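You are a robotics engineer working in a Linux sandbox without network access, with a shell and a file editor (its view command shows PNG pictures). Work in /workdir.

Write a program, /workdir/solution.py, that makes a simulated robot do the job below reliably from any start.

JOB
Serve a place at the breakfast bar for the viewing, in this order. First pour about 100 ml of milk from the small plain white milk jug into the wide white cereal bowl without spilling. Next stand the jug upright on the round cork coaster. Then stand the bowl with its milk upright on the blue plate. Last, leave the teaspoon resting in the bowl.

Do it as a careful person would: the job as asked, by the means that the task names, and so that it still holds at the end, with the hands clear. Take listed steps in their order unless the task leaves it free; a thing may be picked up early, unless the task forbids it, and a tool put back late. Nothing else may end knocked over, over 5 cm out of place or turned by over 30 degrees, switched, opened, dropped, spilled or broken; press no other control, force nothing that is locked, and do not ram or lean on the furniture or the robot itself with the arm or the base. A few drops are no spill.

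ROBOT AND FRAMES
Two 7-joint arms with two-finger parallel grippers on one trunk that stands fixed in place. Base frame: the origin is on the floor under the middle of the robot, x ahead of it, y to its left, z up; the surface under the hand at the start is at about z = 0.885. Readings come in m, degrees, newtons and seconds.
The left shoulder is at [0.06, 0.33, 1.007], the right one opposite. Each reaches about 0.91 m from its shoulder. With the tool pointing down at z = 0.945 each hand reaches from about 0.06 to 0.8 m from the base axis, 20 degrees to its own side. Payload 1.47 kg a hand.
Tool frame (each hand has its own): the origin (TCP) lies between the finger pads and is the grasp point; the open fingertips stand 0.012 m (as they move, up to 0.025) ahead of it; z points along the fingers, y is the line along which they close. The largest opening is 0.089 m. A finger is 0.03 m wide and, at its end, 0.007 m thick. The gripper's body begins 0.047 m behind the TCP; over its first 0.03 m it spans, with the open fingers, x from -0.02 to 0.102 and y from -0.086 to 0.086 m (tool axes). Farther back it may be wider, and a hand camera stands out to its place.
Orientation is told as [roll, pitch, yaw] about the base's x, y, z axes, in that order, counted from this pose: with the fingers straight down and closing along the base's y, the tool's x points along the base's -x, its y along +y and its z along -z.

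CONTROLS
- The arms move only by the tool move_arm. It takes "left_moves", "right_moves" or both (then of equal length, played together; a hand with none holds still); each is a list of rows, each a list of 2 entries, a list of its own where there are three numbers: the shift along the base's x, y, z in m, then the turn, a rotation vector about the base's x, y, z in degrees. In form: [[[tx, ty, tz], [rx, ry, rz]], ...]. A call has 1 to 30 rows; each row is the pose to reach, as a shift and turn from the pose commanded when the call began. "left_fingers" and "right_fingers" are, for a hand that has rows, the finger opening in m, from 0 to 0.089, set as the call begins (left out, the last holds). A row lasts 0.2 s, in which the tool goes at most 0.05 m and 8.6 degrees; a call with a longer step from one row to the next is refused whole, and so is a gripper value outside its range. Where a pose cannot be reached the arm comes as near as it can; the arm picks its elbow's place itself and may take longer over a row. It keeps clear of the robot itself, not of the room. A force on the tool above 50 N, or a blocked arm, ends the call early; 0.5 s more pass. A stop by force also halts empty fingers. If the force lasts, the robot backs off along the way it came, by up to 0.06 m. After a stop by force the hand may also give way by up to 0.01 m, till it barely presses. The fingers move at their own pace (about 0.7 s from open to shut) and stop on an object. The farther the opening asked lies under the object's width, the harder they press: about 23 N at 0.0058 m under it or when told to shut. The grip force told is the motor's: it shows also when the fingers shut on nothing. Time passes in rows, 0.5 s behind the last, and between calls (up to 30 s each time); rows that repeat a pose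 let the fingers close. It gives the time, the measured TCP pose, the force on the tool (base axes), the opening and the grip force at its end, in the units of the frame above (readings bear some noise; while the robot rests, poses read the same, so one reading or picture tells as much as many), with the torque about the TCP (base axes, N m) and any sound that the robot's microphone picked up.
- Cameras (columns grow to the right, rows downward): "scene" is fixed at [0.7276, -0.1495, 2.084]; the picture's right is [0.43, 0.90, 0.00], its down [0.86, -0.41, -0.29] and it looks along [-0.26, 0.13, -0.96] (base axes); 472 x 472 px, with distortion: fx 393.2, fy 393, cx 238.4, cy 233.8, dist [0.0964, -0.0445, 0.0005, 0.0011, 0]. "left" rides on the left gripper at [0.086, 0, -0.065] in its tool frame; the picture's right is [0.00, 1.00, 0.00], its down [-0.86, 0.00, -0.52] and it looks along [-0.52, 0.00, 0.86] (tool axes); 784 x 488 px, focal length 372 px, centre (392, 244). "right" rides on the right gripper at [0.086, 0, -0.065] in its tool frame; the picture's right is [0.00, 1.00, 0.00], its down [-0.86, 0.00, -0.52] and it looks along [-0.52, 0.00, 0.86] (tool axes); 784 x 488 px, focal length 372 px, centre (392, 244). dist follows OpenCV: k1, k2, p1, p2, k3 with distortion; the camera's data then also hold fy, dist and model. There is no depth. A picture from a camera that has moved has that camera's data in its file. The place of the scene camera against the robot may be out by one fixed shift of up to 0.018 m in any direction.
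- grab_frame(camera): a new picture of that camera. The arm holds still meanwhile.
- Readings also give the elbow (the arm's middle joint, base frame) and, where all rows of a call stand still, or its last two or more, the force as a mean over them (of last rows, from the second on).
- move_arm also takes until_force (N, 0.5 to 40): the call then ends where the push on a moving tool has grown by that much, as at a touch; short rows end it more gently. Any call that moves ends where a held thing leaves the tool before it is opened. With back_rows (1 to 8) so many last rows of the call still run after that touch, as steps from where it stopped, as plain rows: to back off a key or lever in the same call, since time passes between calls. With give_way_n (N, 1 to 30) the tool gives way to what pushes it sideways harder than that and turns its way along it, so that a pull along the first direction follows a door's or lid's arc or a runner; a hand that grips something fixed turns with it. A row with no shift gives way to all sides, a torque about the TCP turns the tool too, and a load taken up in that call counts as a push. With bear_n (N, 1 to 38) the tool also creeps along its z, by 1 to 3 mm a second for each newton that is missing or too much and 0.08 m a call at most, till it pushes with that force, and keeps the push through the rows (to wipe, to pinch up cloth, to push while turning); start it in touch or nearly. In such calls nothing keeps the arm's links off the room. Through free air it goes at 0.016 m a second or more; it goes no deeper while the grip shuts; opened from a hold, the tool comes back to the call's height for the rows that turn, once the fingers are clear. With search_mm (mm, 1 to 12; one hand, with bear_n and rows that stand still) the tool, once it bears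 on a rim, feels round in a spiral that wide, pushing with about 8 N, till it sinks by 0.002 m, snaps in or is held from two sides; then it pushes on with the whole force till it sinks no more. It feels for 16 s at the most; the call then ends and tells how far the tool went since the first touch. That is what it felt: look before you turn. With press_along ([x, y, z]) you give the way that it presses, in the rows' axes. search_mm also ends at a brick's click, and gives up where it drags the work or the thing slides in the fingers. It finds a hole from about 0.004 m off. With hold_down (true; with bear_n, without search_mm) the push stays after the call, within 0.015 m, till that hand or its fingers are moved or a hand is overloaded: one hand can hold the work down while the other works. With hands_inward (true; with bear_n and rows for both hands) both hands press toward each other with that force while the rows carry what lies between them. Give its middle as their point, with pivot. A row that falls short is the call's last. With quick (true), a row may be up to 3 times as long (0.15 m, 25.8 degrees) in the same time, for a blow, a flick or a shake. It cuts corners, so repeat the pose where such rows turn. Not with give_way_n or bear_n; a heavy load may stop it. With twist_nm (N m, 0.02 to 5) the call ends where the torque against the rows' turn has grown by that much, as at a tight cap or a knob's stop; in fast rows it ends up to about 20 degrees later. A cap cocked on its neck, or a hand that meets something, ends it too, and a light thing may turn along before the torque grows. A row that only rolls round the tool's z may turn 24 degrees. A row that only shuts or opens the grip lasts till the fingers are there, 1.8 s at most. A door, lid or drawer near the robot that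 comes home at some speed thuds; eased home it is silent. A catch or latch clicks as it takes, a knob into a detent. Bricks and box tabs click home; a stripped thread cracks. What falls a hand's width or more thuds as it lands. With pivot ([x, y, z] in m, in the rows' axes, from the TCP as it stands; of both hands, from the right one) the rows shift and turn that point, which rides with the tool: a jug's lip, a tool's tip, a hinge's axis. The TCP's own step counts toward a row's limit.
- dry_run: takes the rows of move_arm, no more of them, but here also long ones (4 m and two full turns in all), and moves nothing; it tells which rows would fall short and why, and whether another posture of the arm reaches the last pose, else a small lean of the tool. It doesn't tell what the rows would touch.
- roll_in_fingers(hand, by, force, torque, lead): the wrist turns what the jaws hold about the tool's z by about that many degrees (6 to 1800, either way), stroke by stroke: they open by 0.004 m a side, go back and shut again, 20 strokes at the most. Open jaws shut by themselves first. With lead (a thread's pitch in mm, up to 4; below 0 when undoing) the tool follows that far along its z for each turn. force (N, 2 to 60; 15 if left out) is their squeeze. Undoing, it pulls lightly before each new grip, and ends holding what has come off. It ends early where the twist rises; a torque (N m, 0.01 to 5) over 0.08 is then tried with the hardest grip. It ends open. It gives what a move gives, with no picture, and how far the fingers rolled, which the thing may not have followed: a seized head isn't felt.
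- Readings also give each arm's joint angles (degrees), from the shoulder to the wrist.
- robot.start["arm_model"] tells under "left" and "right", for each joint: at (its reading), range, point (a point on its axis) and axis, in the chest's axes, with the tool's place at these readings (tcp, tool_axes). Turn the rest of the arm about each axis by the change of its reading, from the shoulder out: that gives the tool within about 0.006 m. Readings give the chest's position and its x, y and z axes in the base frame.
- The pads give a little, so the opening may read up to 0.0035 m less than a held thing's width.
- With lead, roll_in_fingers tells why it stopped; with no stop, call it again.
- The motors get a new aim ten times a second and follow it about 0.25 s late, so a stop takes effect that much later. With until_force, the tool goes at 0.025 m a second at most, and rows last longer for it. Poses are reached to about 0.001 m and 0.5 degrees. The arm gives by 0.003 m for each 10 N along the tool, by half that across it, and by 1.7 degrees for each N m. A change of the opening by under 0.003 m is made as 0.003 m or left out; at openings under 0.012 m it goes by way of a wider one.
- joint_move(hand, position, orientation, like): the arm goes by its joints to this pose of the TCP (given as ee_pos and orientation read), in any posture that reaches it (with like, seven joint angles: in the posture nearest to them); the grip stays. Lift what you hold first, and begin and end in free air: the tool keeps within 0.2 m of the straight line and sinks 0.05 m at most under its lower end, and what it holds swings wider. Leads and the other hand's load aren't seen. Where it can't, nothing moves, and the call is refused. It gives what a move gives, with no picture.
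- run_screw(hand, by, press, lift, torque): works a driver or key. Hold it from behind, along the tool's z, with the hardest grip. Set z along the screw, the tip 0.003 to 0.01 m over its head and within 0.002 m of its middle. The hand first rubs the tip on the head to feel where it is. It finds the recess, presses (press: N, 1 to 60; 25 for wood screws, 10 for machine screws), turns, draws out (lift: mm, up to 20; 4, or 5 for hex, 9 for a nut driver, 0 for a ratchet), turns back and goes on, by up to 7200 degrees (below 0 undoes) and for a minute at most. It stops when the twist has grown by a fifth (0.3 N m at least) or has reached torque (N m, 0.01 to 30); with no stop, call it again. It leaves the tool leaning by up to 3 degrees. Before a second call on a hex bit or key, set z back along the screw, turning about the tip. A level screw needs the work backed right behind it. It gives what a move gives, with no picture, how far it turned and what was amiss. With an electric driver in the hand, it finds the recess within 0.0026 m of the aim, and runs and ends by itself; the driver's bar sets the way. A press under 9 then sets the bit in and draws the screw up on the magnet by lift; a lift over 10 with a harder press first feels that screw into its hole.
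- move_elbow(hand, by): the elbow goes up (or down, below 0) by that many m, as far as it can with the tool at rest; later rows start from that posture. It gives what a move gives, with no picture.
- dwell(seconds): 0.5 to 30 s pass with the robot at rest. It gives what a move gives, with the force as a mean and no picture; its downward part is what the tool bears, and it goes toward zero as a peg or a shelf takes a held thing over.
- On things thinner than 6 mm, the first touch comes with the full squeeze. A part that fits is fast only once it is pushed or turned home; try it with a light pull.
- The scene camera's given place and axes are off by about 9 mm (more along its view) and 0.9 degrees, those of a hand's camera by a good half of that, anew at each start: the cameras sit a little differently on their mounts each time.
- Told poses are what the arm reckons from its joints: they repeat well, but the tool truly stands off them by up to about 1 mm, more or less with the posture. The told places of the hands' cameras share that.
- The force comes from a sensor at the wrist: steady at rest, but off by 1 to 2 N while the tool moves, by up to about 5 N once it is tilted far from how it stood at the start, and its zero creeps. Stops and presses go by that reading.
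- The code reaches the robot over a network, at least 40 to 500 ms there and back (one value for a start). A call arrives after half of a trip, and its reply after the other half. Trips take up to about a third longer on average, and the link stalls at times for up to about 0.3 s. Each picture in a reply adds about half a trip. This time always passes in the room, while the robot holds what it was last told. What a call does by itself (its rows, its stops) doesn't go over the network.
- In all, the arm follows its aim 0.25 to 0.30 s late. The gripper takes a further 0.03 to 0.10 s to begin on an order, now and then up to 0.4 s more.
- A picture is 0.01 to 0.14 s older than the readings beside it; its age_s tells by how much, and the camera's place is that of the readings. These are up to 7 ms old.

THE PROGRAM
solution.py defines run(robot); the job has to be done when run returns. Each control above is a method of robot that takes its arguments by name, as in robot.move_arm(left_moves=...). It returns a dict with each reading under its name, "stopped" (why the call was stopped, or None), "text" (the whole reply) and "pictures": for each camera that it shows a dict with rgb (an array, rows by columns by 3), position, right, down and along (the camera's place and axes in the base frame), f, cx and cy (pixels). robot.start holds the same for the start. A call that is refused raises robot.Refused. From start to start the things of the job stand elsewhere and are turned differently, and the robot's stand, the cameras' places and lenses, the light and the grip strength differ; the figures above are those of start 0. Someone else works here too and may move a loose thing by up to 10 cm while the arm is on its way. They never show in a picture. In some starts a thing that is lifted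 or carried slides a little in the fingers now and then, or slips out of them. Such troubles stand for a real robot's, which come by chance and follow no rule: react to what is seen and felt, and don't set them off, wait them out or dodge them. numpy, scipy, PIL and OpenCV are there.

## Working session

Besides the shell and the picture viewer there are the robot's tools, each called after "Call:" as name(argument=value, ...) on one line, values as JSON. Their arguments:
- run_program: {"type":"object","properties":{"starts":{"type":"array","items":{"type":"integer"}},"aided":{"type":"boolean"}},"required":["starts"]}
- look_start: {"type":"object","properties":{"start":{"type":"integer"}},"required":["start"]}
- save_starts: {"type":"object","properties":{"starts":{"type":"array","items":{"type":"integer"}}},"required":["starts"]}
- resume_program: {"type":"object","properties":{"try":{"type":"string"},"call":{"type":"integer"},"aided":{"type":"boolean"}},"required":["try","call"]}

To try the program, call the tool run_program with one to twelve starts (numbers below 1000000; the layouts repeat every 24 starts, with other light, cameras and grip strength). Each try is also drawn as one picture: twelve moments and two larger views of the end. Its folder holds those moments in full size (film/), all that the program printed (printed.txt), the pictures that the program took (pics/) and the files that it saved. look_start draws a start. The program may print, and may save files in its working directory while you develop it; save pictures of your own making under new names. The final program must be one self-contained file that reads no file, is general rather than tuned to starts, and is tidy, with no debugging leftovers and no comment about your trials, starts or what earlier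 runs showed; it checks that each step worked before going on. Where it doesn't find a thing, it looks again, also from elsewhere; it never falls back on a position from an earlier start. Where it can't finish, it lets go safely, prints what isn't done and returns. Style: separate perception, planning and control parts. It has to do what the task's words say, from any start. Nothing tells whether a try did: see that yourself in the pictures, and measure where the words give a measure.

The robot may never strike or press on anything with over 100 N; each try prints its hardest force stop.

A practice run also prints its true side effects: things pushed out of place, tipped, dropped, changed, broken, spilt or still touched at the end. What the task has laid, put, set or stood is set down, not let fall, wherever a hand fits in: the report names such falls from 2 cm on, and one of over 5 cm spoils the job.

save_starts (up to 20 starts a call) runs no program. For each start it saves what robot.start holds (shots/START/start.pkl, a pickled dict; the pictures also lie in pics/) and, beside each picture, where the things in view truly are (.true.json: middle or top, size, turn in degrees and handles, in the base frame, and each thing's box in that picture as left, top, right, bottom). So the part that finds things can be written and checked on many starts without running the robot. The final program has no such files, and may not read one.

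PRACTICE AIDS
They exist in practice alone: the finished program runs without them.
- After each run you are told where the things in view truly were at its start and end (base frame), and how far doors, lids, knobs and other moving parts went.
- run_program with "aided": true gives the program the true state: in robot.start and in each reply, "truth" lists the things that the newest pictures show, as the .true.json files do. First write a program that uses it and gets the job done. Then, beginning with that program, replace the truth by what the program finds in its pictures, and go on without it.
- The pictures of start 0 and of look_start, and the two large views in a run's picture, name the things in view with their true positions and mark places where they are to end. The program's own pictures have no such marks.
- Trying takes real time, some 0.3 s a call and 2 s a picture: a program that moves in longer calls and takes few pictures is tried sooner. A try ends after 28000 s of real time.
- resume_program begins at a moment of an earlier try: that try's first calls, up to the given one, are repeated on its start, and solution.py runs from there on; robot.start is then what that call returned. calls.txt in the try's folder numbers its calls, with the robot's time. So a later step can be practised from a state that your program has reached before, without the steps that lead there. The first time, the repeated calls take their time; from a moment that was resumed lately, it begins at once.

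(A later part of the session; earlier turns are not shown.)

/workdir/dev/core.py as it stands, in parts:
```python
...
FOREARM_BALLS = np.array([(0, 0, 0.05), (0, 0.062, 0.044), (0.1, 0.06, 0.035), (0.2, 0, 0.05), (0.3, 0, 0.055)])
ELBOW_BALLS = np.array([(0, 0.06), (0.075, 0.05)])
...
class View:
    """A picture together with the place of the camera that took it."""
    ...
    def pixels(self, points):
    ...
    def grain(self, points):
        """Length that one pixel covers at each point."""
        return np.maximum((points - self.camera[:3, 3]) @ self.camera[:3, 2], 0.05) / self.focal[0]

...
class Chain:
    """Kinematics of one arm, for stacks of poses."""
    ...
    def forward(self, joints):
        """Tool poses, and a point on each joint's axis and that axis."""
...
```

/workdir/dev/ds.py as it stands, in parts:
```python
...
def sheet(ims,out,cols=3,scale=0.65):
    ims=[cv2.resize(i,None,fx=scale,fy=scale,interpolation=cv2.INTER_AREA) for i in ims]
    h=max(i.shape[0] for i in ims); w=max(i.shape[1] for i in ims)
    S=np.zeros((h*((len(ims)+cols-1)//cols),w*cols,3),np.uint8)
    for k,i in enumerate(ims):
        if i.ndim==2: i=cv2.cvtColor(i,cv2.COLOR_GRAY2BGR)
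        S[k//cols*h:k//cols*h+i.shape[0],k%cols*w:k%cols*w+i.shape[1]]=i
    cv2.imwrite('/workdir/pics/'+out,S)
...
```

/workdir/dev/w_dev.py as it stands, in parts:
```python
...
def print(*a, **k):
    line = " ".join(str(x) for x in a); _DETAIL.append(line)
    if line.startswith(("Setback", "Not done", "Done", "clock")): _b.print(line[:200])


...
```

```bash
cd /workdir/dev; cat p5_control.py; sed -n 130,142p p4_plan.py
```

```text
# =============================================================================
# Control
# =============================================================================

LOFT = 1.14  # height from which an empty hand swings freely
ROW_TIME, MOST_ROWS = 0.2, 30
LIFTING_SPEED, CARRYING_SPEED = 0.04, 0.12
KNOCK = 8.0  # N that show that an empty hand has met something


class Setback(Exception):
    """Something went wrong that another attempt may mend."""


class OutOfSight(Setback):
    """A thing isn't near where it was last seen."""

    def __init__(self, name):
        super().__init__(f"the {name} isn't where it should be")
        self.name = name


def eased(count):
    """Shares of a way, row by row, that start and end gently."""
    return (1 - np.cos(np.linspace(0, np.pi, count + 1)[1:])) / 2


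class Arm:
    """One arm with its gripper and its camera."""

    def __init__(self, robot, hand, reach):
        self.robot, self.hand, self.reach, self.chain = robot, hand, reach, reach.chain
        self.reading = robot.start
        self.mount = Sighting(np.eye(4), 0.0)  # how the camera sits, and how surely that is known
        self.purpose = []  # the tool poses that its present moves lead up to

    def read(self, name):
        return self.reading[f"{self.hand}_{name}"]

    @property
    def pose(self):
        rotation = Rotation.from_euler("xyz", self.read("orientation"), degrees=True)
        return pose_of(self.read("ee_pos"), rotation.as_matrix() @ TOOL_DOWN)

    @property
    def joints(self):
        return np.radians(self.read("joint angles"))

    @property
    def gap(self):
        return self.read("finger_gap")

    def rows(self, poses):
        now = self.pose
        turns = Rotation.from_matrix(poses[:, :3, :3] @ now[:3, :3].T).as_rotvec(degrees=True)
        for last, this in zip(turns, turns[1:]):
            if np.linalg.norm(this - last) > 180:  # past a half turn, keep on turning the same way
                this -= 360 * this / np.linalg.norm(this)
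        return {f"{self.hand}_moves": np.stack([poses[:, :3, 3] - now[:3, 3], turns], 1).tolist()}

    def fail_at(self, pose, reason):
        """Give up a move, and have later plans keep off its pose and its purpose."""
        for shunned in (pose, *self.purpose):
            self.reach.shun(shunned, 10)
        raise Setback(f"{self.hand} hand to {np.round(pose[:3, 3], 2)}: {reason}")

    def check_reach(self, poses):
        if "fall short" in self.robot.dry_run(**self.rows(poses))["text"]:
            self.fail_at(poses[-1], "out of reach")

    def follow(self, poses, until_force=None):
        """Run through poses, one a row; tells whether the force asked for ended that early."""
        options = {"until_force": until_force} if until_force else {}
        self.reading = self.robot.move_arm(**self.rows(poses), **options)
        stopped = self.reading["stopped"]
        if stopped and "as much as was asked" in stopped:
            return True
        if stopped and "left the tool" in stopped:
            raise Setback(stopped)
        if stopped:
            self.fail_at(self.pose, stopped)
        if distance(self.pose, poses[-1]) > 0.008 or turned_by(self.pose, poses[-1]) > 4:
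            self.fail_at(poses[-1], "fell short")
        return False

    def glide(self, *poses, speed=0.18, spin=35.0, until_force=None):
        """Go smoothly through poses; speed and spin are the peak rates a second."""
        way = self.chain.arc(self.pose, *poses)
        marks = way(np.linspace(0, 1, 17))
        length = np.linalg.norm(np.diff(marks[:, :3, 3], axis=0), axis=1).max() * 16
        angle = max(turned_by(a, b) for a, b in zip(marks, marks[1:])) * 16
        rows = max(3, np.pi / 2 * max(length / speed, angle / spin) / ROW_TIME)
        legs = int(np.ceil(rows / MOST_ROWS))
        if length > 0.1 or angle > 15:
            self.check_reach(marks[1:])
        shares = eased(int(np.ceil(rows / legs)))
        return any(self.follow(way((leg + shares) / legs), until_force) for leg in range(legs))

    def ease_to(self, pose, speed=LIFTING_SPEED):
        """Go to a pose close by, or as near to it as the arm can."""
        with contextlib.suppress(Setback):
            self.glide(pose, speed=speed)

    def grope_to(self, goal):
        """Go to a pose among things so slowly that the hand can stop at a touch."""
        start = self.pose
        if self.glide(goal, until_force=KNOCK):
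            touched = self.pose
            self.ease_to(start)
            self.fail_at(touched, "something is in the way")

    def turn_joints(self, goal, posture):
        """Go by the joints to a pose and a posture; False if the robot finds no way."""
        angles = Rotation.from_matrix(goal[:3, :3] @ TOOL_DOWN).as_euler("xyz", degrees=True)
        try:
            self.reading = self.robot.joint_move(hand=self.hand, position=goal[:3, 3].tolist(),
                                                 orientation=angles.tolist(), like=np.degrees(posture).tolist())
        except self.robot.Refused:
            return False
        if self.reading["stopped"]:
            self.fail_at(goal, self.reading["stopped"])
        return True

    def swing(self, goal, posture):
        """Go to a pose in free air and there take a posture: at once, in two halves, or else by rows."""
        if not self.turn_joints(goal, posture):
            middle = self.chain.arc(self.pose, goal)(np.array([0.5]))
            self.turn_joints(middle[0], self.chain.reached(posture, middle)[0])
            if not self.turn_joints(goal, posture):
                self.glide(goal)

    def rise(self, height=LOFT):
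        if self.pose[2, 3] < height - 0.01:
            self.glide(self.reach.raised(self.pose, self.joints, height)[0], speed=0.22)

    def go_to(self, goal, posture=None):
        """Bring the empty hand to a pose from above, with the arm in its natural or in a given posture."""
        posture = self.chain.postures(goal[None])[0] if posture is None else posture
        self.rise()
        if goal[2, 3] < LOFT - 0.01:
            self.swing(*self.reach.raised(goal, posture, LOFT))
            self.grope_to(goal)
        else:
            self.swing(goal, posture)

    def fingers(self, opening):
        if abs(opening - self.gap) > 0.002:
            self.reading = self.robot.move_arm(**{f"{self.hand}_moves": [[[0, 0, 0], [0, 0, 0]]] * 5,
                                                  f"{self.hand}_fingers": opening})

    def weight(self):
        """What the tool bears now, against a zero that creeps."""
        self.reading = self.robot.dwell(seconds=0.6)
        return -self.read("mean force")[2]

    def view(self):
        """A new view from the hand, the fingers left out of it."""
        picture = self.robot.grab_frame(camera=self.hand)["pictures"][self.hand]
        if self.gap > OPEN - 0.001:
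            self.mount = max(self.mount, calibrate_camera(View(picture), self.pose), key=lambda s: s.score)
        view = View(picture, self.mount.pose)
        for finger in finger_hulls(self.gap):
            view.hide(moved(self.pose, finger))
        return view
        radii = np.r_[HAND_BALLS[:, -1], FOREARM_BALLS[:, -1], ELBOW_BALLS[:, -1]]
        needs = np.array([ramp(np.linalg.norm((tools - poses) * (0.2, 0.2, 0.2, 1), axis=(1, 2)), 0.002, 0.004),
                          ramp(np.degrees(np.minimum(joints - low, high - joints)).min(axis=1), 30, 4),
                          ramp(np.linalg.norm(wrist - self.chain.shoulder, axis=1), 0.58, 0.647),
                          ramp(clearance(balls, radii, self.robot), 0.06, 0.005),
                          ramp(clearance(balls, radii, [(0, 0, 2, BAR), *posts]), 0.03, 0.003),
                          ramp(clearance(balls, radii, clutter), 0.04, -0.02)])
        cost = (2.5, 2.5, 2.5, 2.5, 2.5, 6) @ np.minimum(needs, 2) ** 3 + BARRED * (needs.max(axis=0) >= 1)
        cost += (joints[:, 2::2] ** 2).sum(axis=1) / 12
        for pose, extra in self.shunned:
            cost += extra * (np.linalg.norm((poses - pose) * (1, 1, 1, 12), axis=(1, 2)) < 0.5)
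        return cost
```

```bash
cd /workdir/dev; cat p1_view.py p2_find.py
```

```text
# =============================================================================
# Perception
# =============================================================================

Sighting = namedtuple("Sighting", "pose score")
SEARCH = 0.14  # how far from its last place a thing is looked for
FAINT = 0.006  # slope, a pixel, of an edge that only just shows


class View:
    """A picture together with the place of the camera that took it."""

    def __init__(self, picture, correction=np.eye(4)):
        self.told = pose_of(picture["position"], np.c_[picture["right"], picture["down"], picture["along"]])
        self.camera = self.told @ correction
        self.focal = np.array([picture["f"], picture.get("fy", picture["f"])])
        self.centre = np.array([picture["cx"], picture["cy"]]) - 0.5
        self.distortion = picture.get("dist")
        rgb = cv2.GaussianBlur(picture["rgb"].astype(np.float32), (0, 0), 0.8)
        grey = rgb.mean(axis=2)
        white = np.median(rgb[grey >= np.percentile(grey, 60)], axis=0)
        logs = np.log(rgb / white.astype(np.float32) + 0.05)
        self.light = logs.mean(axis=2)  # log of the brightness: near 0 on the bar
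        self.warmth = logs[..., 0] - logs[..., 2]  # red against blue: near 0 on white
        self.clear = np.ones(grey.shape, np.uint8)  # 0 where something hides the bar

    def pixels(self, points):
        local = (points - self.camera[:3, 3]) @ self.camera[:3, :3]
        flat = np.clip(local[..., :2] / np.maximum(local[..., 2:], 1e-3), -3, 3)
        if self.distortion is not None:
            k1, k2, p1, p2, k3 = self.distortion
            x, y = flat[..., 0], flat[..., 1]
            r = np.minimum(x * x + y * y, 1.5)
            gain = 1 + k1 * r + k2 * r ** 2 + k3 * r ** 3
            flat = np.stack([x * gain + 2 * p1 * x * y + p2 * (r + 2 * x * x),
                             y * gain + p1 * (r + 2 * y * y) + 2 * p2 * x * y], -1)
        return flat * self.focal + self.centre

    def hull(self, points):
        return cv2.convexHull(np.round(self.pixels(points)).astype(np.int32))

    def hide(self, points, margin=6):
        """Leave out of every search what the hull of these points covers."""
        cv2.fillConvexPoly(self.clear, self.hull(points), 0)
        cv2.polylines(self.clear, [self.hull(points)], True, 0, 2 * margin)

    def within(self, points):
        """This view with only what the hull of these points covers."""
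        view = copy.copy(self)
        view.clear = self.clear & cv2.fillConvexPoly(np.zeros_like(self.clear), self.hull(points), 1)
        return view

    def sample(self, image, pixels):
        pixels = pixels.astype(np.float32)
        return cv2.remap(image, pixels[..., 0], pixels[..., 1], cv2.INTER_LINEAR,
                         borderMode=cv2.BORDER_REPLICATE)

    def shows(self, pixels):
        pixels = pixels.astype(np.float32)
        return cv2.remap(self.clear, pixels[..., 0], pixels[..., 1], cv2.INTER_NEAREST) > 0

    def grain(self, points):
        """Length that one pixel covers at each point."""
        return np.maximum((points - self.camera[:3, 3]) @ self.camera[:3, 2], 0.05) / self.focal[0]

    def without(self, backdrop):
        """This view with only what has changed since an earlier one from nearly the same place.

        What was hidden in that is taken to have looked like its surroundings.
        """
        earlier, view, square = copy.copy(backdrop), copy.copy(self), np.ones((3, 3), np.uint8)
        earlier.camera = backdrop.told @ inv(self.told) @ self.camera
        marks = ring(0.1, BAR + PLATE_HEIGHT, 4) + (*self.camera[:2, 3], 0)
        warp = cv2.getPerspectiveTransform(*(each.pixels(marks).astype(np.float32) for each in (earlier, self)))
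        before = cv2.inpaint(100 * np.exp(earlier.light), 1 - earlier.clear, 3, cv2.INPAINT_NS) / 100
        before = cv2.warpPerspective(before, warp, self.light.shape[::-1], borderMode=cv2.BORDER_REPLICATE)
        now = np.exp(self.light)
        view.light = now - np.clip(now, cv2.erode(before, square), cv2.dilate(before, square))
        return view

    def coarsened(self, point, grain=0.0007):
        """This view with pixels that cover no less than a given length at a point."""
        scale = self.grain(point) / grain
        if scale > 0.9:
            return self
        view = copy.copy(self)
        view.light, view.warmth = (
            cv2.resize(cv2.GaussianBlur(image, (0, 0), 0.7 / scale), None, fx=scale, fy=scale)
            for image in (self.light, self.warmth))
        view.clear = cv2.resize(self.clear, None, fx=scale, fy=scale, interpolation=cv2.INTER_NEAREST)
        view.focal, view.centre = self.focal * scale, (self.centre + 0.5) * scale - 0.5
        return view


class Plan:
    """A view redrawn from above on a level plane: rows run along y, columns along x."""

    def __init__(self, view, centre, half, height, cell):
        steps = np.arange(-round(half / cell), round(half / cell) + 1) * cell
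        xy = np.stack(np.meshgrid(steps + centre[0], steps + centre[1]), -1)
        points = np.dstack([xy, np.full(xy.shape[:2], height)])
        pixels = view.pixels(points)
        seen = view.shows(pixels)
        x, y, width, depth = cv2.boundingRect(seen.astype(np.uint8))
        part = np.s_[y:y + max(depth, 1), x:x + max(width, 1)]
        self.view, self.cell, self.xy, self.pixels = view, cell, xy[part], pixels[part]
        self.seen = seen[part].astype(np.float32)
        self.blur = 0.5 * cell / np.median(view.grain(points[part]))
        self.light, self.warmth = self.drawn(view.light), self.drawn(view.warmth)

    def drawn(self, image):
        image = cv2.GaussianBlur(image, (0, 0), self.blur) if self.blur > 0.7 else image
        return self.view.sample(image, self.pixels)

    def offsets(self, reach):
        steps = np.arange(-round(reach / self.cell), round(reach / self.cell) + 1) * self.cell
        return np.meshgrid(steps, steps)

    def mean_under(self, image, kernel, least=0.35):
        """Mean of the image under a kernel at each place; NaN where too little is seen."""
        kernel = kernel.astype(np.float32) / kernel.sum()
        share = correlate(self.seen, kernel)
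        total = correlate(image * self.seen, kernel)
        return np.where(share > least, total / np.maximum(share, 1e-3), np.nan)

    def band(self, inner, outer):
        radius = np.hypot(*self.offsets(outer))
        return (radius >= inner) & (radius <= outer)

    def roundness(self, image, radius, sign=0):
        """How well edges, faint or strong, lie along a circle about each place.

        With a sign, only edges count where the image rises (1) or falls (-1) outward.
        """
        gx, gy = slopes(image - cv2.GaussianBlur(image, (0, 0), 3))
        size = np.sqrt(gx * gx + gy * gy + 0.01 ** 2)
        gx, gy = gx * self.seen / size, gy * self.seen / size
        x, y = self.offsets(radius + 3 * self.cell)
        kernel = np.exp(-0.5 * ((np.hypot(x, y) - radius) / (0.8 * self.cell)) ** 2)
        kernel /= kernel.sum()
        angle = np.arctan2(y, x)
        if sign:
            gx, gy = sign * gx, sign * gy
        else:
            gx, gy, angle = gx * gx - gy * gy, 2 * gx * gy, 2 * angle
        total = correlate(gx, kernel * np.cos(angle)) + correlate(gy, kernel * np.sin(angle))
        return total / np.maximum(correlate(self.seen, kernel), 0.6)

    def peaks(self, score, count, spacing):
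        """Places of the highest scores, as (row, column)."""
        score = np.nan_to_num(score, nan=-np.inf)
        found = []
        while len(found) < count and score.max() > -np.inf:
            index = np.unravel_index(score.argmax(), score.shape)
            found.append(index)
            score = np.where(np.linalg.norm(self.xy - self.xy[index], axis=2) < spacing,
                             -np.inf, score)
        return found


def slopes(image):
    return [cv2.Sobel(image, cv2.CV_32F, *order) / 8 for order in ((1, 0), (0, 1))]


def correlate(image, kernel):
    return cv2.filter2D(image.astype(np.float32), -1, kernel.astype(np.float32),
                        borderType=cv2.BORDER_CONSTANT)


def projected(view, shape, pose):
    """Pixels of an outline at one pose or at many, and the directions along and across it."""
    points = moved(pose, shape.points)
    at = view.pixels(points)
    along = view.pixels(moved(pose, shape.points + 1e-4 * shape.tangents)) - at
    along /= np.linalg.norm(along, axis=-1, keepdims=True) + 1e-12
    across = np.stack([-along[..., 1], along[..., 0]], -1)
    broader = np.abs(((view.pixels(moved(pose, shape.points + shape.breadths)) - at) * across).sum(axis=-1))
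    aside = shape.sides / view.grain(points) + np.sign(shape.sides) * broader
    return at + across * aside[..., None], along, across


def edge_profiles(view, image, shape, pose, offsets):
    """At offsets in pixels across each point of an outline: the image's slope, how surely
    that is an edge that runs along the outline, and whether the view shows the place."""
    at, along, across = (part[..., None, :] for part in projected(view, shape, pose))
    probes = at + offsets[:, None] * across
    rows = (-1, len(shape.points) * len(offsets), 2)
    patch = np.array([[view.sample(image, (probes + a * along + b * across).reshape(rows))
                       for b in (-0.75, 0.75)] for a in (-1.5, 0.0, 1.5)]).reshape((3, 2) + probes.shape[:-1])
    slope, slant = (patch[:, 1] - patch[:, 0]).mean(axis=0) / 1.5, (patch[2] - patch[0]).mean(axis=0) / 3
    slope = np.where(shape.signs[:, None] == 0, np.abs(slope), slope * shape.signs[:, None])
    sure = (np.maximum(slope, 0) ** 2 - 2 * slant ** 2) / (slope ** 2 + 2 * slant ** 2 + FAINT ** 2)
    return slope, sure, view.shows(probes.reshape(rows)).reshape(slope.shape)


def edge_score(view, image, shape, poses, slack=(0.0,), least=0.6):
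    """Share of an outline that lies on edges; less where under the least share of it shows."""
    _, sure, seen = edge_profiles(view, image, shape, poses, np.array(slack))
    seen = seen.all(axis=-1)
    return (sure.max(axis=-1) * seen).sum(axis=-1) / np.maximum(seen.sum(axis=-1), least * len(shape.points))


def nudged(pose, step):
    return pose @ pose_of(step[:3], Rotation.from_rotvec(step[3:], degrees=True).as_matrix())


def fit_outline(view, image, shape, pose, play, spans, least=0.6):
    """Pull an outline onto the edges of an image.

    play tells how far the pose may be off, along and about its own axes; spans
    are the distances in pixels over which each round looks for edges.
    """
    play = np.asarray(play, float)
    state = np.zeros(6)  # in units of play
    for span in spans:
        offsets = np.linspace(-span, span, 4 * int(np.ceil(span)) + 1)
        now = nudged(pose, state * play)
        slope, sure, seen = edge_profiles(view, image, shape, now, offsets)
        sure = np.maximum(sure, 0) * seen
        best = (slope * sure * np.exp(-0.5 * (offsets / span) ** 2))[:, 1:-1].argmax(axis=1) + 1
        rows = np.arange(len(best))
        low, top, high = (slope[rows, best + i] for i in (-1, 0, 1))
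        bend = np.minimum(low - 2 * top + high, -1e-6)
        miss = offsets[best] + np.clip((low - high) / (2 * bend), -1, 1) * (offsets[1] - offsets[0])
        at, _, across = projected(view, shape, now)
        trials = np.array([nudged(pose, (state + 1e-3 * unit) * play) for unit in np.eye(6)])
        rates = ((projected(view, shape, trials)[0] - at) * across).sum(axis=2).T / 1e-3
        step = np.zeros(6)
        for scale in (span, span / 2, span / 3, span / 3):
            weight = sure[rows, best] / (1 + ((miss - rates @ step) / scale) ** 2) ** 2
            step = np.linalg.solve(rates.T * weight @ rates + np.eye(6), rates.T * weight @ miss - state)
        state += step
    pose = nudged(pose, state * play)
    return Sighting(pose, edge_score(view, image, shape, pose, (-0.6, 0.6), least))


def calibrate_camera(view, tool):
    """How the hand's camera truly sits, from where its open fingers show."""
    shape = carried(inv(view.camera) @ tool, FINGER_OUTLINE)
    side, depth = np.linspace(-0.011, 0.011, 23), np.linspace(-0.02, 0.02, 17)
    poses = view.camera @ np.array([shift(*step) for step in box(side, side, depth)])
    soft = cv2.GaussianBlur(view.light, (0, 0), 2.5) * 0.1
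    start = poses[edge_score(view, soft, shape, poses).argmax()]
    fit = fit_outline(view, view.light, shape, start, [0.004] * 3 + [0.3] * 3, (8, 5, 3, 2, 2))
    return Sighting(inv(fit.pose) @ view.camera, fit.score)


def best_of(sightings):
    return max(sightings, key=lambda sighting: sighting.score, default=Sighting(None, 0.0))


def find_disc(view, last, half, shape, tinted):
    """Likely places of a round thing on the bar that differs in colour from what lies about it."""
    radius, height, sign = np.hypot(*shape.points[0, :2]), BAR + shape.points[0, 2], shape.signs[0]
    plan = Plan(view, last[:2, 3], half + radius, height, 0.003)
    inside = plan.mean_under(tinted(plan.warmth), plan.band(0.8 * radius, radius - 0.003), 0.15)
    outside = plan.mean_under(tinted(plan.warmth), plan.band(radius + 0.006, radius + 0.02), 0.15)
    tint = np.maximum(inside - outside, 0)
    found = []
    for index in plan.peaks(plan.roundness(plan.warmth, radius, sign) * tint, 2, radius):
        pose = standing(plan.xy[index], BAR)
        near = view.coarsened(pose[:3, 3], 0.001)
        fit = fit_outline(near, near.warmth, shape, pose, [0.005, 0.005, 0, 0, 0, 0], (5, 3), 0.4)
        found.append(Sighting(fit.pose, fit.score * np.sqrt(tint[index])))
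    return found


def find_coaster(view, last, half):
    return best_of(find_disc(view, last, half, COASTER_OUTLINE, lambda warmth: warmth > 0.3))


def find_plate(view, last, half):
    return best_of(find_disc(view, last, half, PLATE_OUTLINE, lambda warmth: warmth < -0.12))


def fit_white(view, shape, poses, play, gain=1.0):
    """The best of some poses of a white thing, pulled onto its edges."""
    near = view.coarsened(moved(poses[0], shape.points).mean(axis=0))
    pose = poses[edge_score(near, gain * near.light, shape, poses, least=1).argmax()]
    fit = fit_outline(near, gain * near.light, shape, pose, play, (3, 2, 1.5), 0.75)
    inside = near.pixels(moved(fit.pose, shape.points[shape.signs > 0] * (0.85, 0.85, 1)))[None]
    white = ((near.sample(near.light, inside) > -1.0) & (np.abs(near.sample(near.warmth, inside) - 0.08) < 0.25))
    return Sighting(fit.pose, fit.score * min(np.mean(white | ~near.shows(inside)) / 0.6, 1) ** 2)


def rim_places(view, last, half, radius, height, count):
    """Places about which a light rim lies round a darker hollow; and the last place."""
    plan = Plan(view, last[:2, 3], half + radius, last[2, 3] + height, 0.0015)
    white = (plan.light > -1.0) & (np.abs(plan.warmth - 0.08) < 0.25)
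    score = plan.roundness(plan.light, radius, 1) * plan.mean_under(white, plan.band(0.7 * radius, radius), 0.2) ** 2
    return [last[:2, 3]] + [plan.xy[index] for index in plan.peaks(score, count, 0.005)]


def find_bowl(view, last, half):
    steps = np.linspace(-0.003, 0.003, 7)
    trials = np.array([shift(*step) for step in box(steps, steps, [0])])
    return best_of([fit_white(view, BOWL_OUTLINE, standing(place, last[2, 3]) @ trials, [0.003, 0.003, 0.0005, 0, 0, 0])
                    for place in rim_places(view, last, half, BOWL_RIM - 1.5 * BOWL_WALL, BOWL_HEIGHT, 3)])


def find_jug(view, last, half):
    steps = np.linspace(-0.002, 0.002, 5)
    trials = np.array([standing(xy, 0, heading) for xy in box(steps, steps, [0]) for heading in range(0, 360, 8)])
    return best_of([fit_white(view, JUG_OUTLINE, standing(place, last[2, 3], heading_of(last)) @ trials, [0.003, 0.003, 0.0005, 0, 0, 5], 0.5)
                    for place in rim_places(view, last, half, JUG_RIM - JUG_WALL, JUG_HEIGHT, 5)])


def spoon_matches(plan, headings):
    """For each heading and place, how nearly sharp edges on the smooth bar have the spoon's shape."""
    sharp = plan.drawn(np.clip(np.hypot(*slopes(plan.view.light)) / 0.04 - 0.7, 0, 1))
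    rough = np.maximum(sharp, np.clip(-plan.light / 0.3 - 1.2, 0, 1))
    sharp = cv2.dilate(sharp, np.ones((3, 3), np.uint8))
    x, y = plan.offsets(0.09)
    scores = []
    for heading in np.radians(headings):
        along, across = np.cos(heading) * x + np.sin(heading) * y, np.cos(heading) * y - np.sin(heading) * x
        head = (np.hypot((along - 0.046) / 0.023, across / 0.0145) - 1) * 0.0145
        stem = np.hypot(np.maximum(np.abs(along + 0.022) - 0.044, 0), across) - 0.003
        beside = np.minimum(head, stem)
        parts = [plan.mean_under(sharp, part, 0.3)
                 for part in (stem < 0, (head < 0.002) & (across > 0.009), (head < 0.002) & (across < -0.009))]
        around = (beside > 0.007) * (beside < 0.018) * (1 + 8 * (np.abs(across) < 0.005))
        scores.append(np.min(parts, axis=0) - 1.5 * plan.mean_under(rough, around, 0.3))
    return np.nan_to_num(np.array(scores), nan=-2)


def fit_spoon(view, rough):
    trials = np.array([standing(xy, 0, heading) for heading in range(-6, 7, 2)
                       for xy in box(np.linspace(-0.009, 0.009, 7), np.linspace(-0.0045, 0.0045, 7), [0])])
    near = view.coarsened(rough[:3, 3], 0.001)
    dim = 0.3 * near.light
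    pose = rough @ trials[edge_score(near, dim, SPOON_OUTLINE, rough @ trials, least=1).argmax()]
    return fit_outline(near, dim, SPOON_OUTLINE, pose, [0.003, 0.003, 0, 0, 0, 3], (2.5, 1.5), 0.8)


def find_spoon(view, last, half):
    plan = Plan(view.coarsened(last[:3, 3], 0.001), last[:2, 3], half + 0.09, BAR + SPOON_HEIGHT, 0.003)
    headings = np.arange(0, 360, 8)
    matches = spoon_matches(plan, headings)
    best = matches.max(axis=0)
    roughs = [standing(plan.xy[index], BAR, headings[matches[(..., *index)].argmax()])
              for index in plan.peaks(best, 3, 0.05)]
    found = []
    for rough in [standing(last[:2, 3], BAR, heading_of(last))] + roughs:
        fit = fit_spoon(view, rough)
        near = np.linalg.norm(plan.xy - fit.pose[:2, 3], axis=2) < 0.008
        alike = np.abs(wrapped(headings - heading_of(fit.pose))) < 8
        found.append(Sighting(fit.pose, fit.score * matches[alike][:, near].max(initial=0)))
    return best_of(found)


# How a thing is found, and the least scores to trust: anywhere, and near its last place.
Finder = namedtuple("Finder", "find anywhere nearby")
FINDERS = {"jug": Finder(find_jug, 0.66, 0.6), "bowl": Finder(find_bowl, 0.58, 0.36),
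           "coaster": Finder(find_coaster, 0.75, 0.45), "plate": Finder(find_plate, 0.7, 0.4),
           "spoon": Finder(find_spoon, 0.53, 0.43)}


def find_near(view, name, last, leniency=0.0):
    """The pose of a thing near its last one, or None."""
    sighting = FINDERS[name].find(view, last, SEARCH)
    return sighting.pose if sighting.score > FINDERS[name].nearby - leniency else None


def find_close_up(view, shape, pose):
    """A thing's pose, in a view so close that only a part of it shows; None if it has shifted."""
    near = view.coarsened(moved(pose, shape.points).mean(axis=0), 0.001)
    fit = fit_outline(near, 0.4 * near.light, shape, pose, [0.003, 0.003, 0, 0, 0, 3], (4, 2.5, 1.5), 0.25)
    return fit.pose if fit.score > 0.42 else None


def find_held_jug(view, last, tool):
    """The pose of the jug, whose handle may have swung or slid along its bow in the fingers; or None.

    Shade inside the jug can look like its rim, so sharp edges and small changes are preferred.
    """
    near = view.coarsened(moved(last, JUG_OUTLINE.points).mean(axis=0), 0.001)
    dim, pinch, eye = 0.4 * near.light, pose_of(tool[:3, 3], last[:3, :3]), last @ shift(*JUG_EYE)
    sharp, shape = dim - cv2.GaussianBlur(dim, (0, 0), 2), carried(inv(pinch) @ last, JUG_OUTLINE)
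    swings = np.array([tool @ turn("y", swing) @ inv(tool) @ pinch @ turn("z", yaw) @ inv(pinch)
                       for swing in range(-16, 17, 4) for yaw in (-5, 0, 5)])
    sags = np.array([eye @ shift(z=z) @ turn("y", sag) @ inv(eye)
                     for sag in range(-3, 22, 3) for z in (-0.003, 0, 0.003)])
    trials = (swings[:, None] @ sags @ pinch).reshape(-1, 4, 4)
    likely = trials[np.argsort(-edge_score(near, dim, shape, trials, (-1, 1), 0.45))[:4]]
    fits = [fit_outline(near, dim, shape, start, [0.002] * 3 + [4] * 3, (3, 2, 1.5), 0.45)
            for start in (pinch, *likely)]
    best = max(fits, key=lambda fit: fit.score - 0.02 * turned_by(fit.pose, pinch)
               + edge_score(near, sharp, shape, fit.pose, (-0.6, 0.6), 0.45))
    return best.pose @ inv(pinch) @ last if best.score > 0.5 else None


def find_all(views, names):
    """The best pose that any of the views gives for each of some things, where it can be trusted."""
    found = {}
    for name in names:
        best = best_of(FINDERS[name].find(view, standing(WORKPLACE, BAR), WORKPLACE_HALF) for view in views)
        if best.score > FINDERS[name].anywhere:
            found[name] = best.pose
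    return found


def milk_edge(view, bowl):
    """The level in the bowl at which a creamy disc ends, and how clearly that shows."""
    levels = np.arange(0.0115, 0.046, 0.00025)
    discs = np.array([shift(z=level) @ np.diag([radius, radius, 1, 1])
                      for level, radius in zip(levels, np.interp(levels, BOWL_LEVELS, BOWL_RADII))])
    cream = cv2.GaussianBlur(view.warmth + 0.3 * view.light, (0, 0), 1.0) * 0.5
    circle, steps = outline(ring(1, 0, 90), sign=-1), np.linspace(-0.003, 0.003, 9)
    inside = view.within(moved(bowl, ring(BOWL_RIM - 3 * BOWL_WALL, BOWL_HEIGHT, 60)))
    scores = np.max([edge_score(inside, cream, circle, bowl @ shift(*step) @ discs, least=0.4)
                     for step in box(steps, steps, [0])], axis=0)
    return levels[scores.argmax()], scores.max()


def milk_in(view, bowl):
    """Millilitres in the bowl, or None if no milk shows."""
    level, score = milk_edge(view, bowl)
    return np.interp(level, BOWL_LEVELS, BOWL_HOLDS) if score > 0.4 else None


def streak_in(view, bowl):
    """The contrast of a thin thing, dark or bright, that crosses the bowl's inside toward its rim."""
    near = view.coarsened(bowl[:3, 3] + (0, 0, BOWL_HEIGHT), 0.0005)
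    pixels = near.pixels(np.array([moved(bowl, ring(radius, BOWL_HEIGHT, 600))
                                   for radius in np.linspace(0.04, 0.066, 14)]))
    light, seen = near.sample(near.light, pixels), near.shows(pixels)
    before, after = (light - np.roll(light, step, axis=1) for step in (12, -12))
    streak = np.maximum(np.minimum(before, after), -np.maximum(before, after)) * seen
    lines = [[np.roll(row, round(slant * index)) for index, row in enumerate(streak)]
             for slant in np.linspace(-2.5, 2.5, 41)]
    return np.median(lines, axis=1).max()


def crossing(views, points):
    """Where the lines meet along which each of some views sees its point."""
    rays = [point - view.camera[:3, 3] for view, point in zip(views, points)]
    across = [np.eye(3) - np.outer(ray, ray) / (ray @ ray) for ray in rays]
    return np.linalg.solve(sum(across), sum(part @ point for part, point in zip(across, points)))


def find_fallen_spoon(views, last):
    """The pose of a spoon that may lie on or lean against the plates, from views that show nothing else; or None."""
    sightings = [find_spoon(view, last, SEARCH) for view in views]
    if min(sighting.score for sighting in sightings) < 0.2:
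        return None
    ends = [moved(sighting.pose, box((0.046, -0.046), [0], [SPOON_HEIGHT])) for sighting in sightings]
    head, tail = (crossing(views, points) for points in zip(*ends))
    if max(abs(head[2] - BAR - 0.025), abs(tail[2] - BAR - 0.025)) > 0.06:
        return None
    head[2], tail[2] = max(head[2], BAR + SPOON_HEIGHT), max(tail[2], BAR + SPOON_HEIGHT)
    slope = np.degrees(np.arctan2((tail - head)[2], np.linalg.norm((head - tail)[:2])))
    return shift(*(head + tail) / 2) @ turn("z", bearing(head - tail)) @ turn("y", slope) @ shift(z=-SPOON_HEIGHT)


def disc(radius, cell):
    size = 2 * round(radius / cell) + 1
    return cv2.getStructuringElement(cv2.MORPH_ELLIPSE, (size, size))


def bar_masks(views, xy, cell):
    """At places on the bar: whether only edges show there, and whether the plain bar does."""
    points = np.dstack([xy, np.full(xy.shape[:2], BAR)])
    edged, empty, plain = np.zeros((3, *xy.shape[:2]), bool)
    for view in views:
        pixels = view.pixels(points)
        slope = np.hypot(*slopes(cv2.GaussianBlur(view.light, (0, 0), 1.2)))
        slope = view.sample(cv2.dilate(slope, np.ones((5, 5), np.uint8)), pixels)
        smooth = view.shows(pixels) & (slope < 0.03)
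        _, labels, sizes, _ = cv2.connectedComponentsWithStats(smooth.astype(np.uint8), connectivity=4)
        wide = smooth & (sizes[labels, cv2.CC_STAT_AREA] * cell ** 2 > 0.04)
        edged |= view.shows(pixels) & (slope > 0.05)
        empty |= wide
        plain |= wide & (view.sample(view.light, pixels) > -0.3)
    return edged & ~empty & (xy[..., 0] > ROBOT_FRONT), plain


def map_bar(views, poses):
    """Where other things stand, as posts (x, y, radius, top), and places where the bar is bare."""
    cell = 0.005
    steps = np.arange(-WORKPLACE_HALF, WORKPLACE_HALF, cell)
    xy = np.stack(np.meshgrid(steps, steps), -1) + WORKPLACE
    edged, plain = bar_masks(views, xy, cell)
    for name, pose in poses.items():
        for x, radius, _ in POSTS[name]:
            edged &= np.linalg.norm(xy - (pose @ shift(x))[:2, 3], axis=2) > radius + 0.015
    solid = edged.astype(np.uint8)
    for operation, radius in ((cv2.MORPH_CLOSE, 0.03), (cv2.MORPH_OPEN, 0.03), (cv2.MORPH_CLOSE, 0.1)):
        solid = cv2.morphologyEx(solid, operation, disc(radius, cell))
    for contour in cv2.findContours(solid, cv2.RETR_EXTERNAL, cv2.CHAIN_APPROX_SIMPLE)[0]:
        cv2.fillConvexPoly(solid, cv2.convexHull(contour), 1)
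    inward = cell * cv2.distanceTransform(solid, cv2.DIST_L2, 3)
    tops = BAR + np.minimum(0.06 + 1.5 * inward, CLUTTER_HEIGHT)
    clutter = np.dstack([xy, np.full(solid.shape, 0.028), tops])[::8, ::8][solid[::8, ::8] > 0]
    bare = cv2.erode((plain & (solid == 0)).astype(np.uint8), disc(LOAD_RADIUS, cell))
    return clutter, xy[::4, ::4][bare[::4, ::4] > 0]
```

```bash
cd /workdir/dev; export OMP_NUM_THREADS=1 OPENBLAS_NUM_THREADS=1; cat t_arm2.py; cat t_hit.py; python - <<'E'
import pickle, numpy as np
from core import *
s=pickle.load(open('../shots/0/start.pkl','rb'))
np.set_printoptions(precision=3,suppress=True)
for h in ('left','right'):
    c=Chain(s,h)
    print(h, np.degrees(c.limits))
    for q in (np.zeros(7), np.radians([0,0,0,90,0,90,0])):
        t,p,a=c.forward(q[None])
        print(np.c_[p[0],a[0]]); print(t[0])
E
```

```text
from ds import *
def balls_of(ch,J):
    tools,points,axes=ch.forward(np.radians([J]))
    ax=axes.copy(); ax[:,4]*=np.sign(((points[:,3]-points[:,4])*axes[:,4]).sum())
    b=np.concatenate([moved(tools,HAND_BALLS[:,:3]),points[:,4:5]+FOREARM_BALLS[:,:2]@ax[:,4:6],points[:,3:4]+ELBOW_BALLS[:,:1]@ax[:,3:4]],1)[0]
    return b,np.r_[HAND_BALLS[:,-1],FOREARM_BALLS[:,-1],ELBOW_BALLS[:,-1]]
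def overlay(im,v,ch,J,k):
    b,r=balls_of(ch,J)
    for i,(p,q) in enumerate(zip(b,r)):
        cv2.circle(im,tuple(np.round((v.pixels(p)+.5)*k).astype(int)),int(q/v.grain(p)*k),(255,0,0) if i<7 else (0,160,0) if i<12 else (0,0,255),1,cv2.LINE_AA)
ims=[]
for s in (0,6):
    st=pickle.load(open(f'/workdir/shots/{s}/start.pkl','rb'))
    v=View(st['pictures']['scene']); k=2.4
    im=cv2.resize(cv2.cvtColor(st['pictures']['scene']['rgb'],cv2.COLOR_RGB2BGR),None,fx=k,fy=k,interpolation=cv2.INTER_CUBIC)
    im=(255*(im/255.)**2.2).astype(np.uint8)
    for h in ('left','right'): overlay(im,v,Chain(st,h),st[h+'_joint angles'],k)
    ims.append(im[50:900,280:1050])
sheet(ims,'arm.png',2,1)
ims=[]
from util import loadpic
st=pickle.load(open(f'/workdir/shots/9/start.pkl','rb'))
v=View(loadpic('/workdir/runs/043_start129/pics/000_scene.png')); k=2.4
im=cv2.imread('../runs/043_start129/film/07_229s.png')[:,120:520]; im=cv2.resize(im,(int(472*k),)*2,interpolation=cv2.INTER_CUBIC); im=(255*(im/255.)**2.2).astype(np.uint8)
overlay(im,v,Chain(st,'right'),[140.,-81,-100,81,2,26,-91],k); ims.append(im[180:980,80:600])
for s in (9,3):
    st=pickle.load(open(f'/workdir/shots/{s}/start.pkl','rb'))
    v=View(st['pictures']['scene'])
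    im=cv2.resize(cv2.cvtColor(st['pictures']['scene']['rgb'],cv2.COLOR_RGB2BGR),None,fx=k,fy=k,interpolation=cv2.INTER_CUBIC)
    im=(255*(im/255.)**2.2).astype(np.uint8); ch=Chain(st,'right')
    overlay(im,v,ch,st['right_joint angles'],k); c=np.clip(((v.pixels(balls_of(ch,st['right_joint angles'])[0]).mean(axis=0))*k).astype(int)-(260,400),0,(1132-520,1132-800))
    ims.append(im[c[1]:c[1]+800,c[0]:c[0]+520])
sheet(ims,'arm.png',3,1)
from ds import *
run=sys.argv[1]; a,b=int(sys.argv[2]),int(sys.argv[3])
d=pickle.load(open(f'../shots/{int(run.split("start")[1])%24}/start.pkl','rb')); C={h:Chain(d,h) for h in('left','right')}
for e in pickle.load(open(f'../runs/{run}/log.pkl','rb')):
    if e['kind']=='plan': L=Layout(e['poses'],e['clutter'],e['bare'])
    if e['kind']=='move' and a<=e['call']<=b:
        c=C[e['hand']]; J=np.radians(np.array([e['a'],e['b']])); P=c.reached(J[0],e['p1'][None])
        for lab,j in (('actual',J[1:]),('pred',P)):
            tools,points,axes=c.forward(j)
            balls=np.concatenate([moved(tools,HAND_BALLS[:,:3]),points[:,4:5]+FOREARM_BALLS[:,:2]@axes[:,4:6],points[:,3:4]+ELBOW_BALLS[:,:1]@axes[:,3:4]],1); radii=np.r_[HAND_BALLS[:,-1],FOREARM_BALLS[:,-1],ELBOW_BALLS[:,-1]]
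            cl=[clearance(balls[:,k:k+1],radii[k:k+1],L.posts('jug'))[0] for k in range(7,len(radii))]
            print(e['call'],lab,np.degrees(j[0]).round(),'tcp',e['p1'][:3,3].round(3),'elbow',points[0,3].round(3),'wrist',points[0,4].round(3),(np.array(cl)*1000).round(),e['force'] if lab=='actual' else '')
left [[-175. -116. -175.   -3. -175.  -95. -175.]
 [ 175.  118.  175.  181.  175.  178.  175.]]
[[ 0.06   0.33   1.007  0.     0.    -1.   ]
 [ 0.06   0.33   1.007  0.     1.     0.   ]
 [ 0.06   0.33   1.3    0.    -0.    -1.   ]
 [ 0.113  0.33   1.3    0.     1.    -0.   ]
 [ 0.035  0.33   1.642  0.    -0.    -1.   ]
 [ 0.035  0.33   1.642  0.     1.    -0.   ]
 [-0.041  0.33   1.739  0.    -0.    -1.   ]]
[[-1.    -0.    -0.    -0.041]
 [ 0.    -1.     0.     0.33 ]
 [-0.     0.     1.     1.889]
 [ 0.     0.     0.     1.   ]]
[[ 0.06   0.33   1.007  0.     0.    -1.   ]
 [ 0.06   0.33   1.007  0.     1.     0.   ]
 [ 0.06   0.33   1.3    0.    -0.    -1.   ]
 [ 0.113  0.33   1.3    0.     1.    -0.   ]
 [ 0.455  0.33   1.377 -1.     0.    -0.   ]
 [ 0.455  0.33   1.377  0.     1.     0.   ]
 [ 0.531  0.33   1.28  -0.    -0.     1.   ]]
[[ 1.    -0.     0.     0.531]
 [-0.    -1.     0.     0.33 ]
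 [ 0.    -0.    -1.     1.13 ]
 [ 0.     0.     0.     1.   ]]
right [[-175. -116. -175.   -3. -175.  -95. -175.]
 [ 175.  118.  175.  181.  175.  178.  175.]]
[[ 0.06  -0.33   1.007  0.     0.     1.   ]
 [ 0.06  -0.33   1.007  0.     1.     0.   ]
 [ 0.06  -0.33   1.3   -0.    -0.     1.   ]
 [ 0.112 -0.33   1.3    0.     1.     0.   ]
 [ 0.035 -0.33   1.642 -0.    -0.     1.   ]
 [ 0.035 -0.33   1.642  0.     1.     0.   ]
 [-0.041 -0.33   1.739 -0.    -0.     1.   ]]
[[-1.    -0.    -0.    -0.041]
 [ 0.    -1.    -0.    -0.33 ]
 [-0.    -0.     1.     1.889]
 [ 0.     0.     0.     1.   ]]
[[ 0.06  -0.33   1.007  0.     0.     1.   ]
 [ 0.06  -0.33   1.007  0.     1.     0.   ]
 [ 0.06  -0.33   1.3   -0.    -0.     1.   ]
 [ 0.112 -0.33   1.3    0.     1.     0.   ]
 [ 0.455 -0.33   1.377  1.    -0.     0.   ]
 [ 0.455 -0.33   1.377  0.     1.     0.   ]
 [ 0.531 -0.33   1.28   0.     0.    -1.   ]]
[[ 1.    -0.     0.     0.531]
 [-0.    -1.     0.    -0.33 ]
 [ 0.    -0.    -1.     1.131]
 [ 0.     0.     0.     1.   ]]
```

```bash
cd /workdir/dev; export OMP_NUM_THREADS=1 OPENBLAS_NUM_THREADS=1; cat > t_arm3.py <<'E'
from ds import *
def balls_of(ch,J,mirror):
    tools,points,axes=ch.forward(np.radians([J]))
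    ax=axes.copy(); ax[:,4]*=np.sign(((points[:,3]-points[:,4])*axes[:,4]).sum())
    if mirror: ax[:,3]*=-1; ax[:,5]*=-1
    b=np.concatenate([points[:,4:5]+FOREARM_BALLS[:,:2]@ax[:,4:6],points[:,3:4]+ELBOW_BALLS[:,:1]@ax[:,3:4]],1)[0]
    return b,np.r_[FOREARM_BALLS[:,-1],ELBOW_BALLS[:,-1]]
ims=[]
k=3.2
for s in (0,9):
  st=pickle.load(open(f'/workdir/shots/{s}/start.pkl','rb'))
  v=View(st['pictures']['scene'])
  for h,m in (('left',0),('right',0),('right',1)):
    im=cv2.resize(cv2.cvtColor(st['pictures']['scene']['rgb'],cv2.COLOR_RGB2BGR),None,fx=k,fy=k,interpolation=cv2.INTER_CUBIC)
    im=(255*(im/255.)**2.2).astype(np.uint8)
    b,r=balls_of(Chain(st,h),st[h+'_joint angles'],m)
    for i,(p,q) in enumerate(zip(b,r)):
        cv2.circle(im,tuple(np.round((v.pixels(p)+.5)*k).astype(int)),int(q/v.grain(p)*k),(0,160,0) if i<5 else (0,0,255),1,cv2.LINE_AA)
    c=np.clip((v.pixels(b).mean(axis=0)*k).astype(int)-(300,330),0,(1510-600,1510-660))
    im=im[c[1]:c[1]+660,c[0]:c[0]+600].copy(); cv2.putText(im,f'{s} {h} mirror={m}',(5,20),0,.7,(0,0,255),2); ims.append(im)
sheet(ims,'arm.png',3,1)
E
python t_arm3.py; ls -la pics/arm.png ../pics/arm.png 2>/dev/null
```

```text
-rw-r--r-- 1 agent agent 2438750 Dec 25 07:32 ../pics/arm.png
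```

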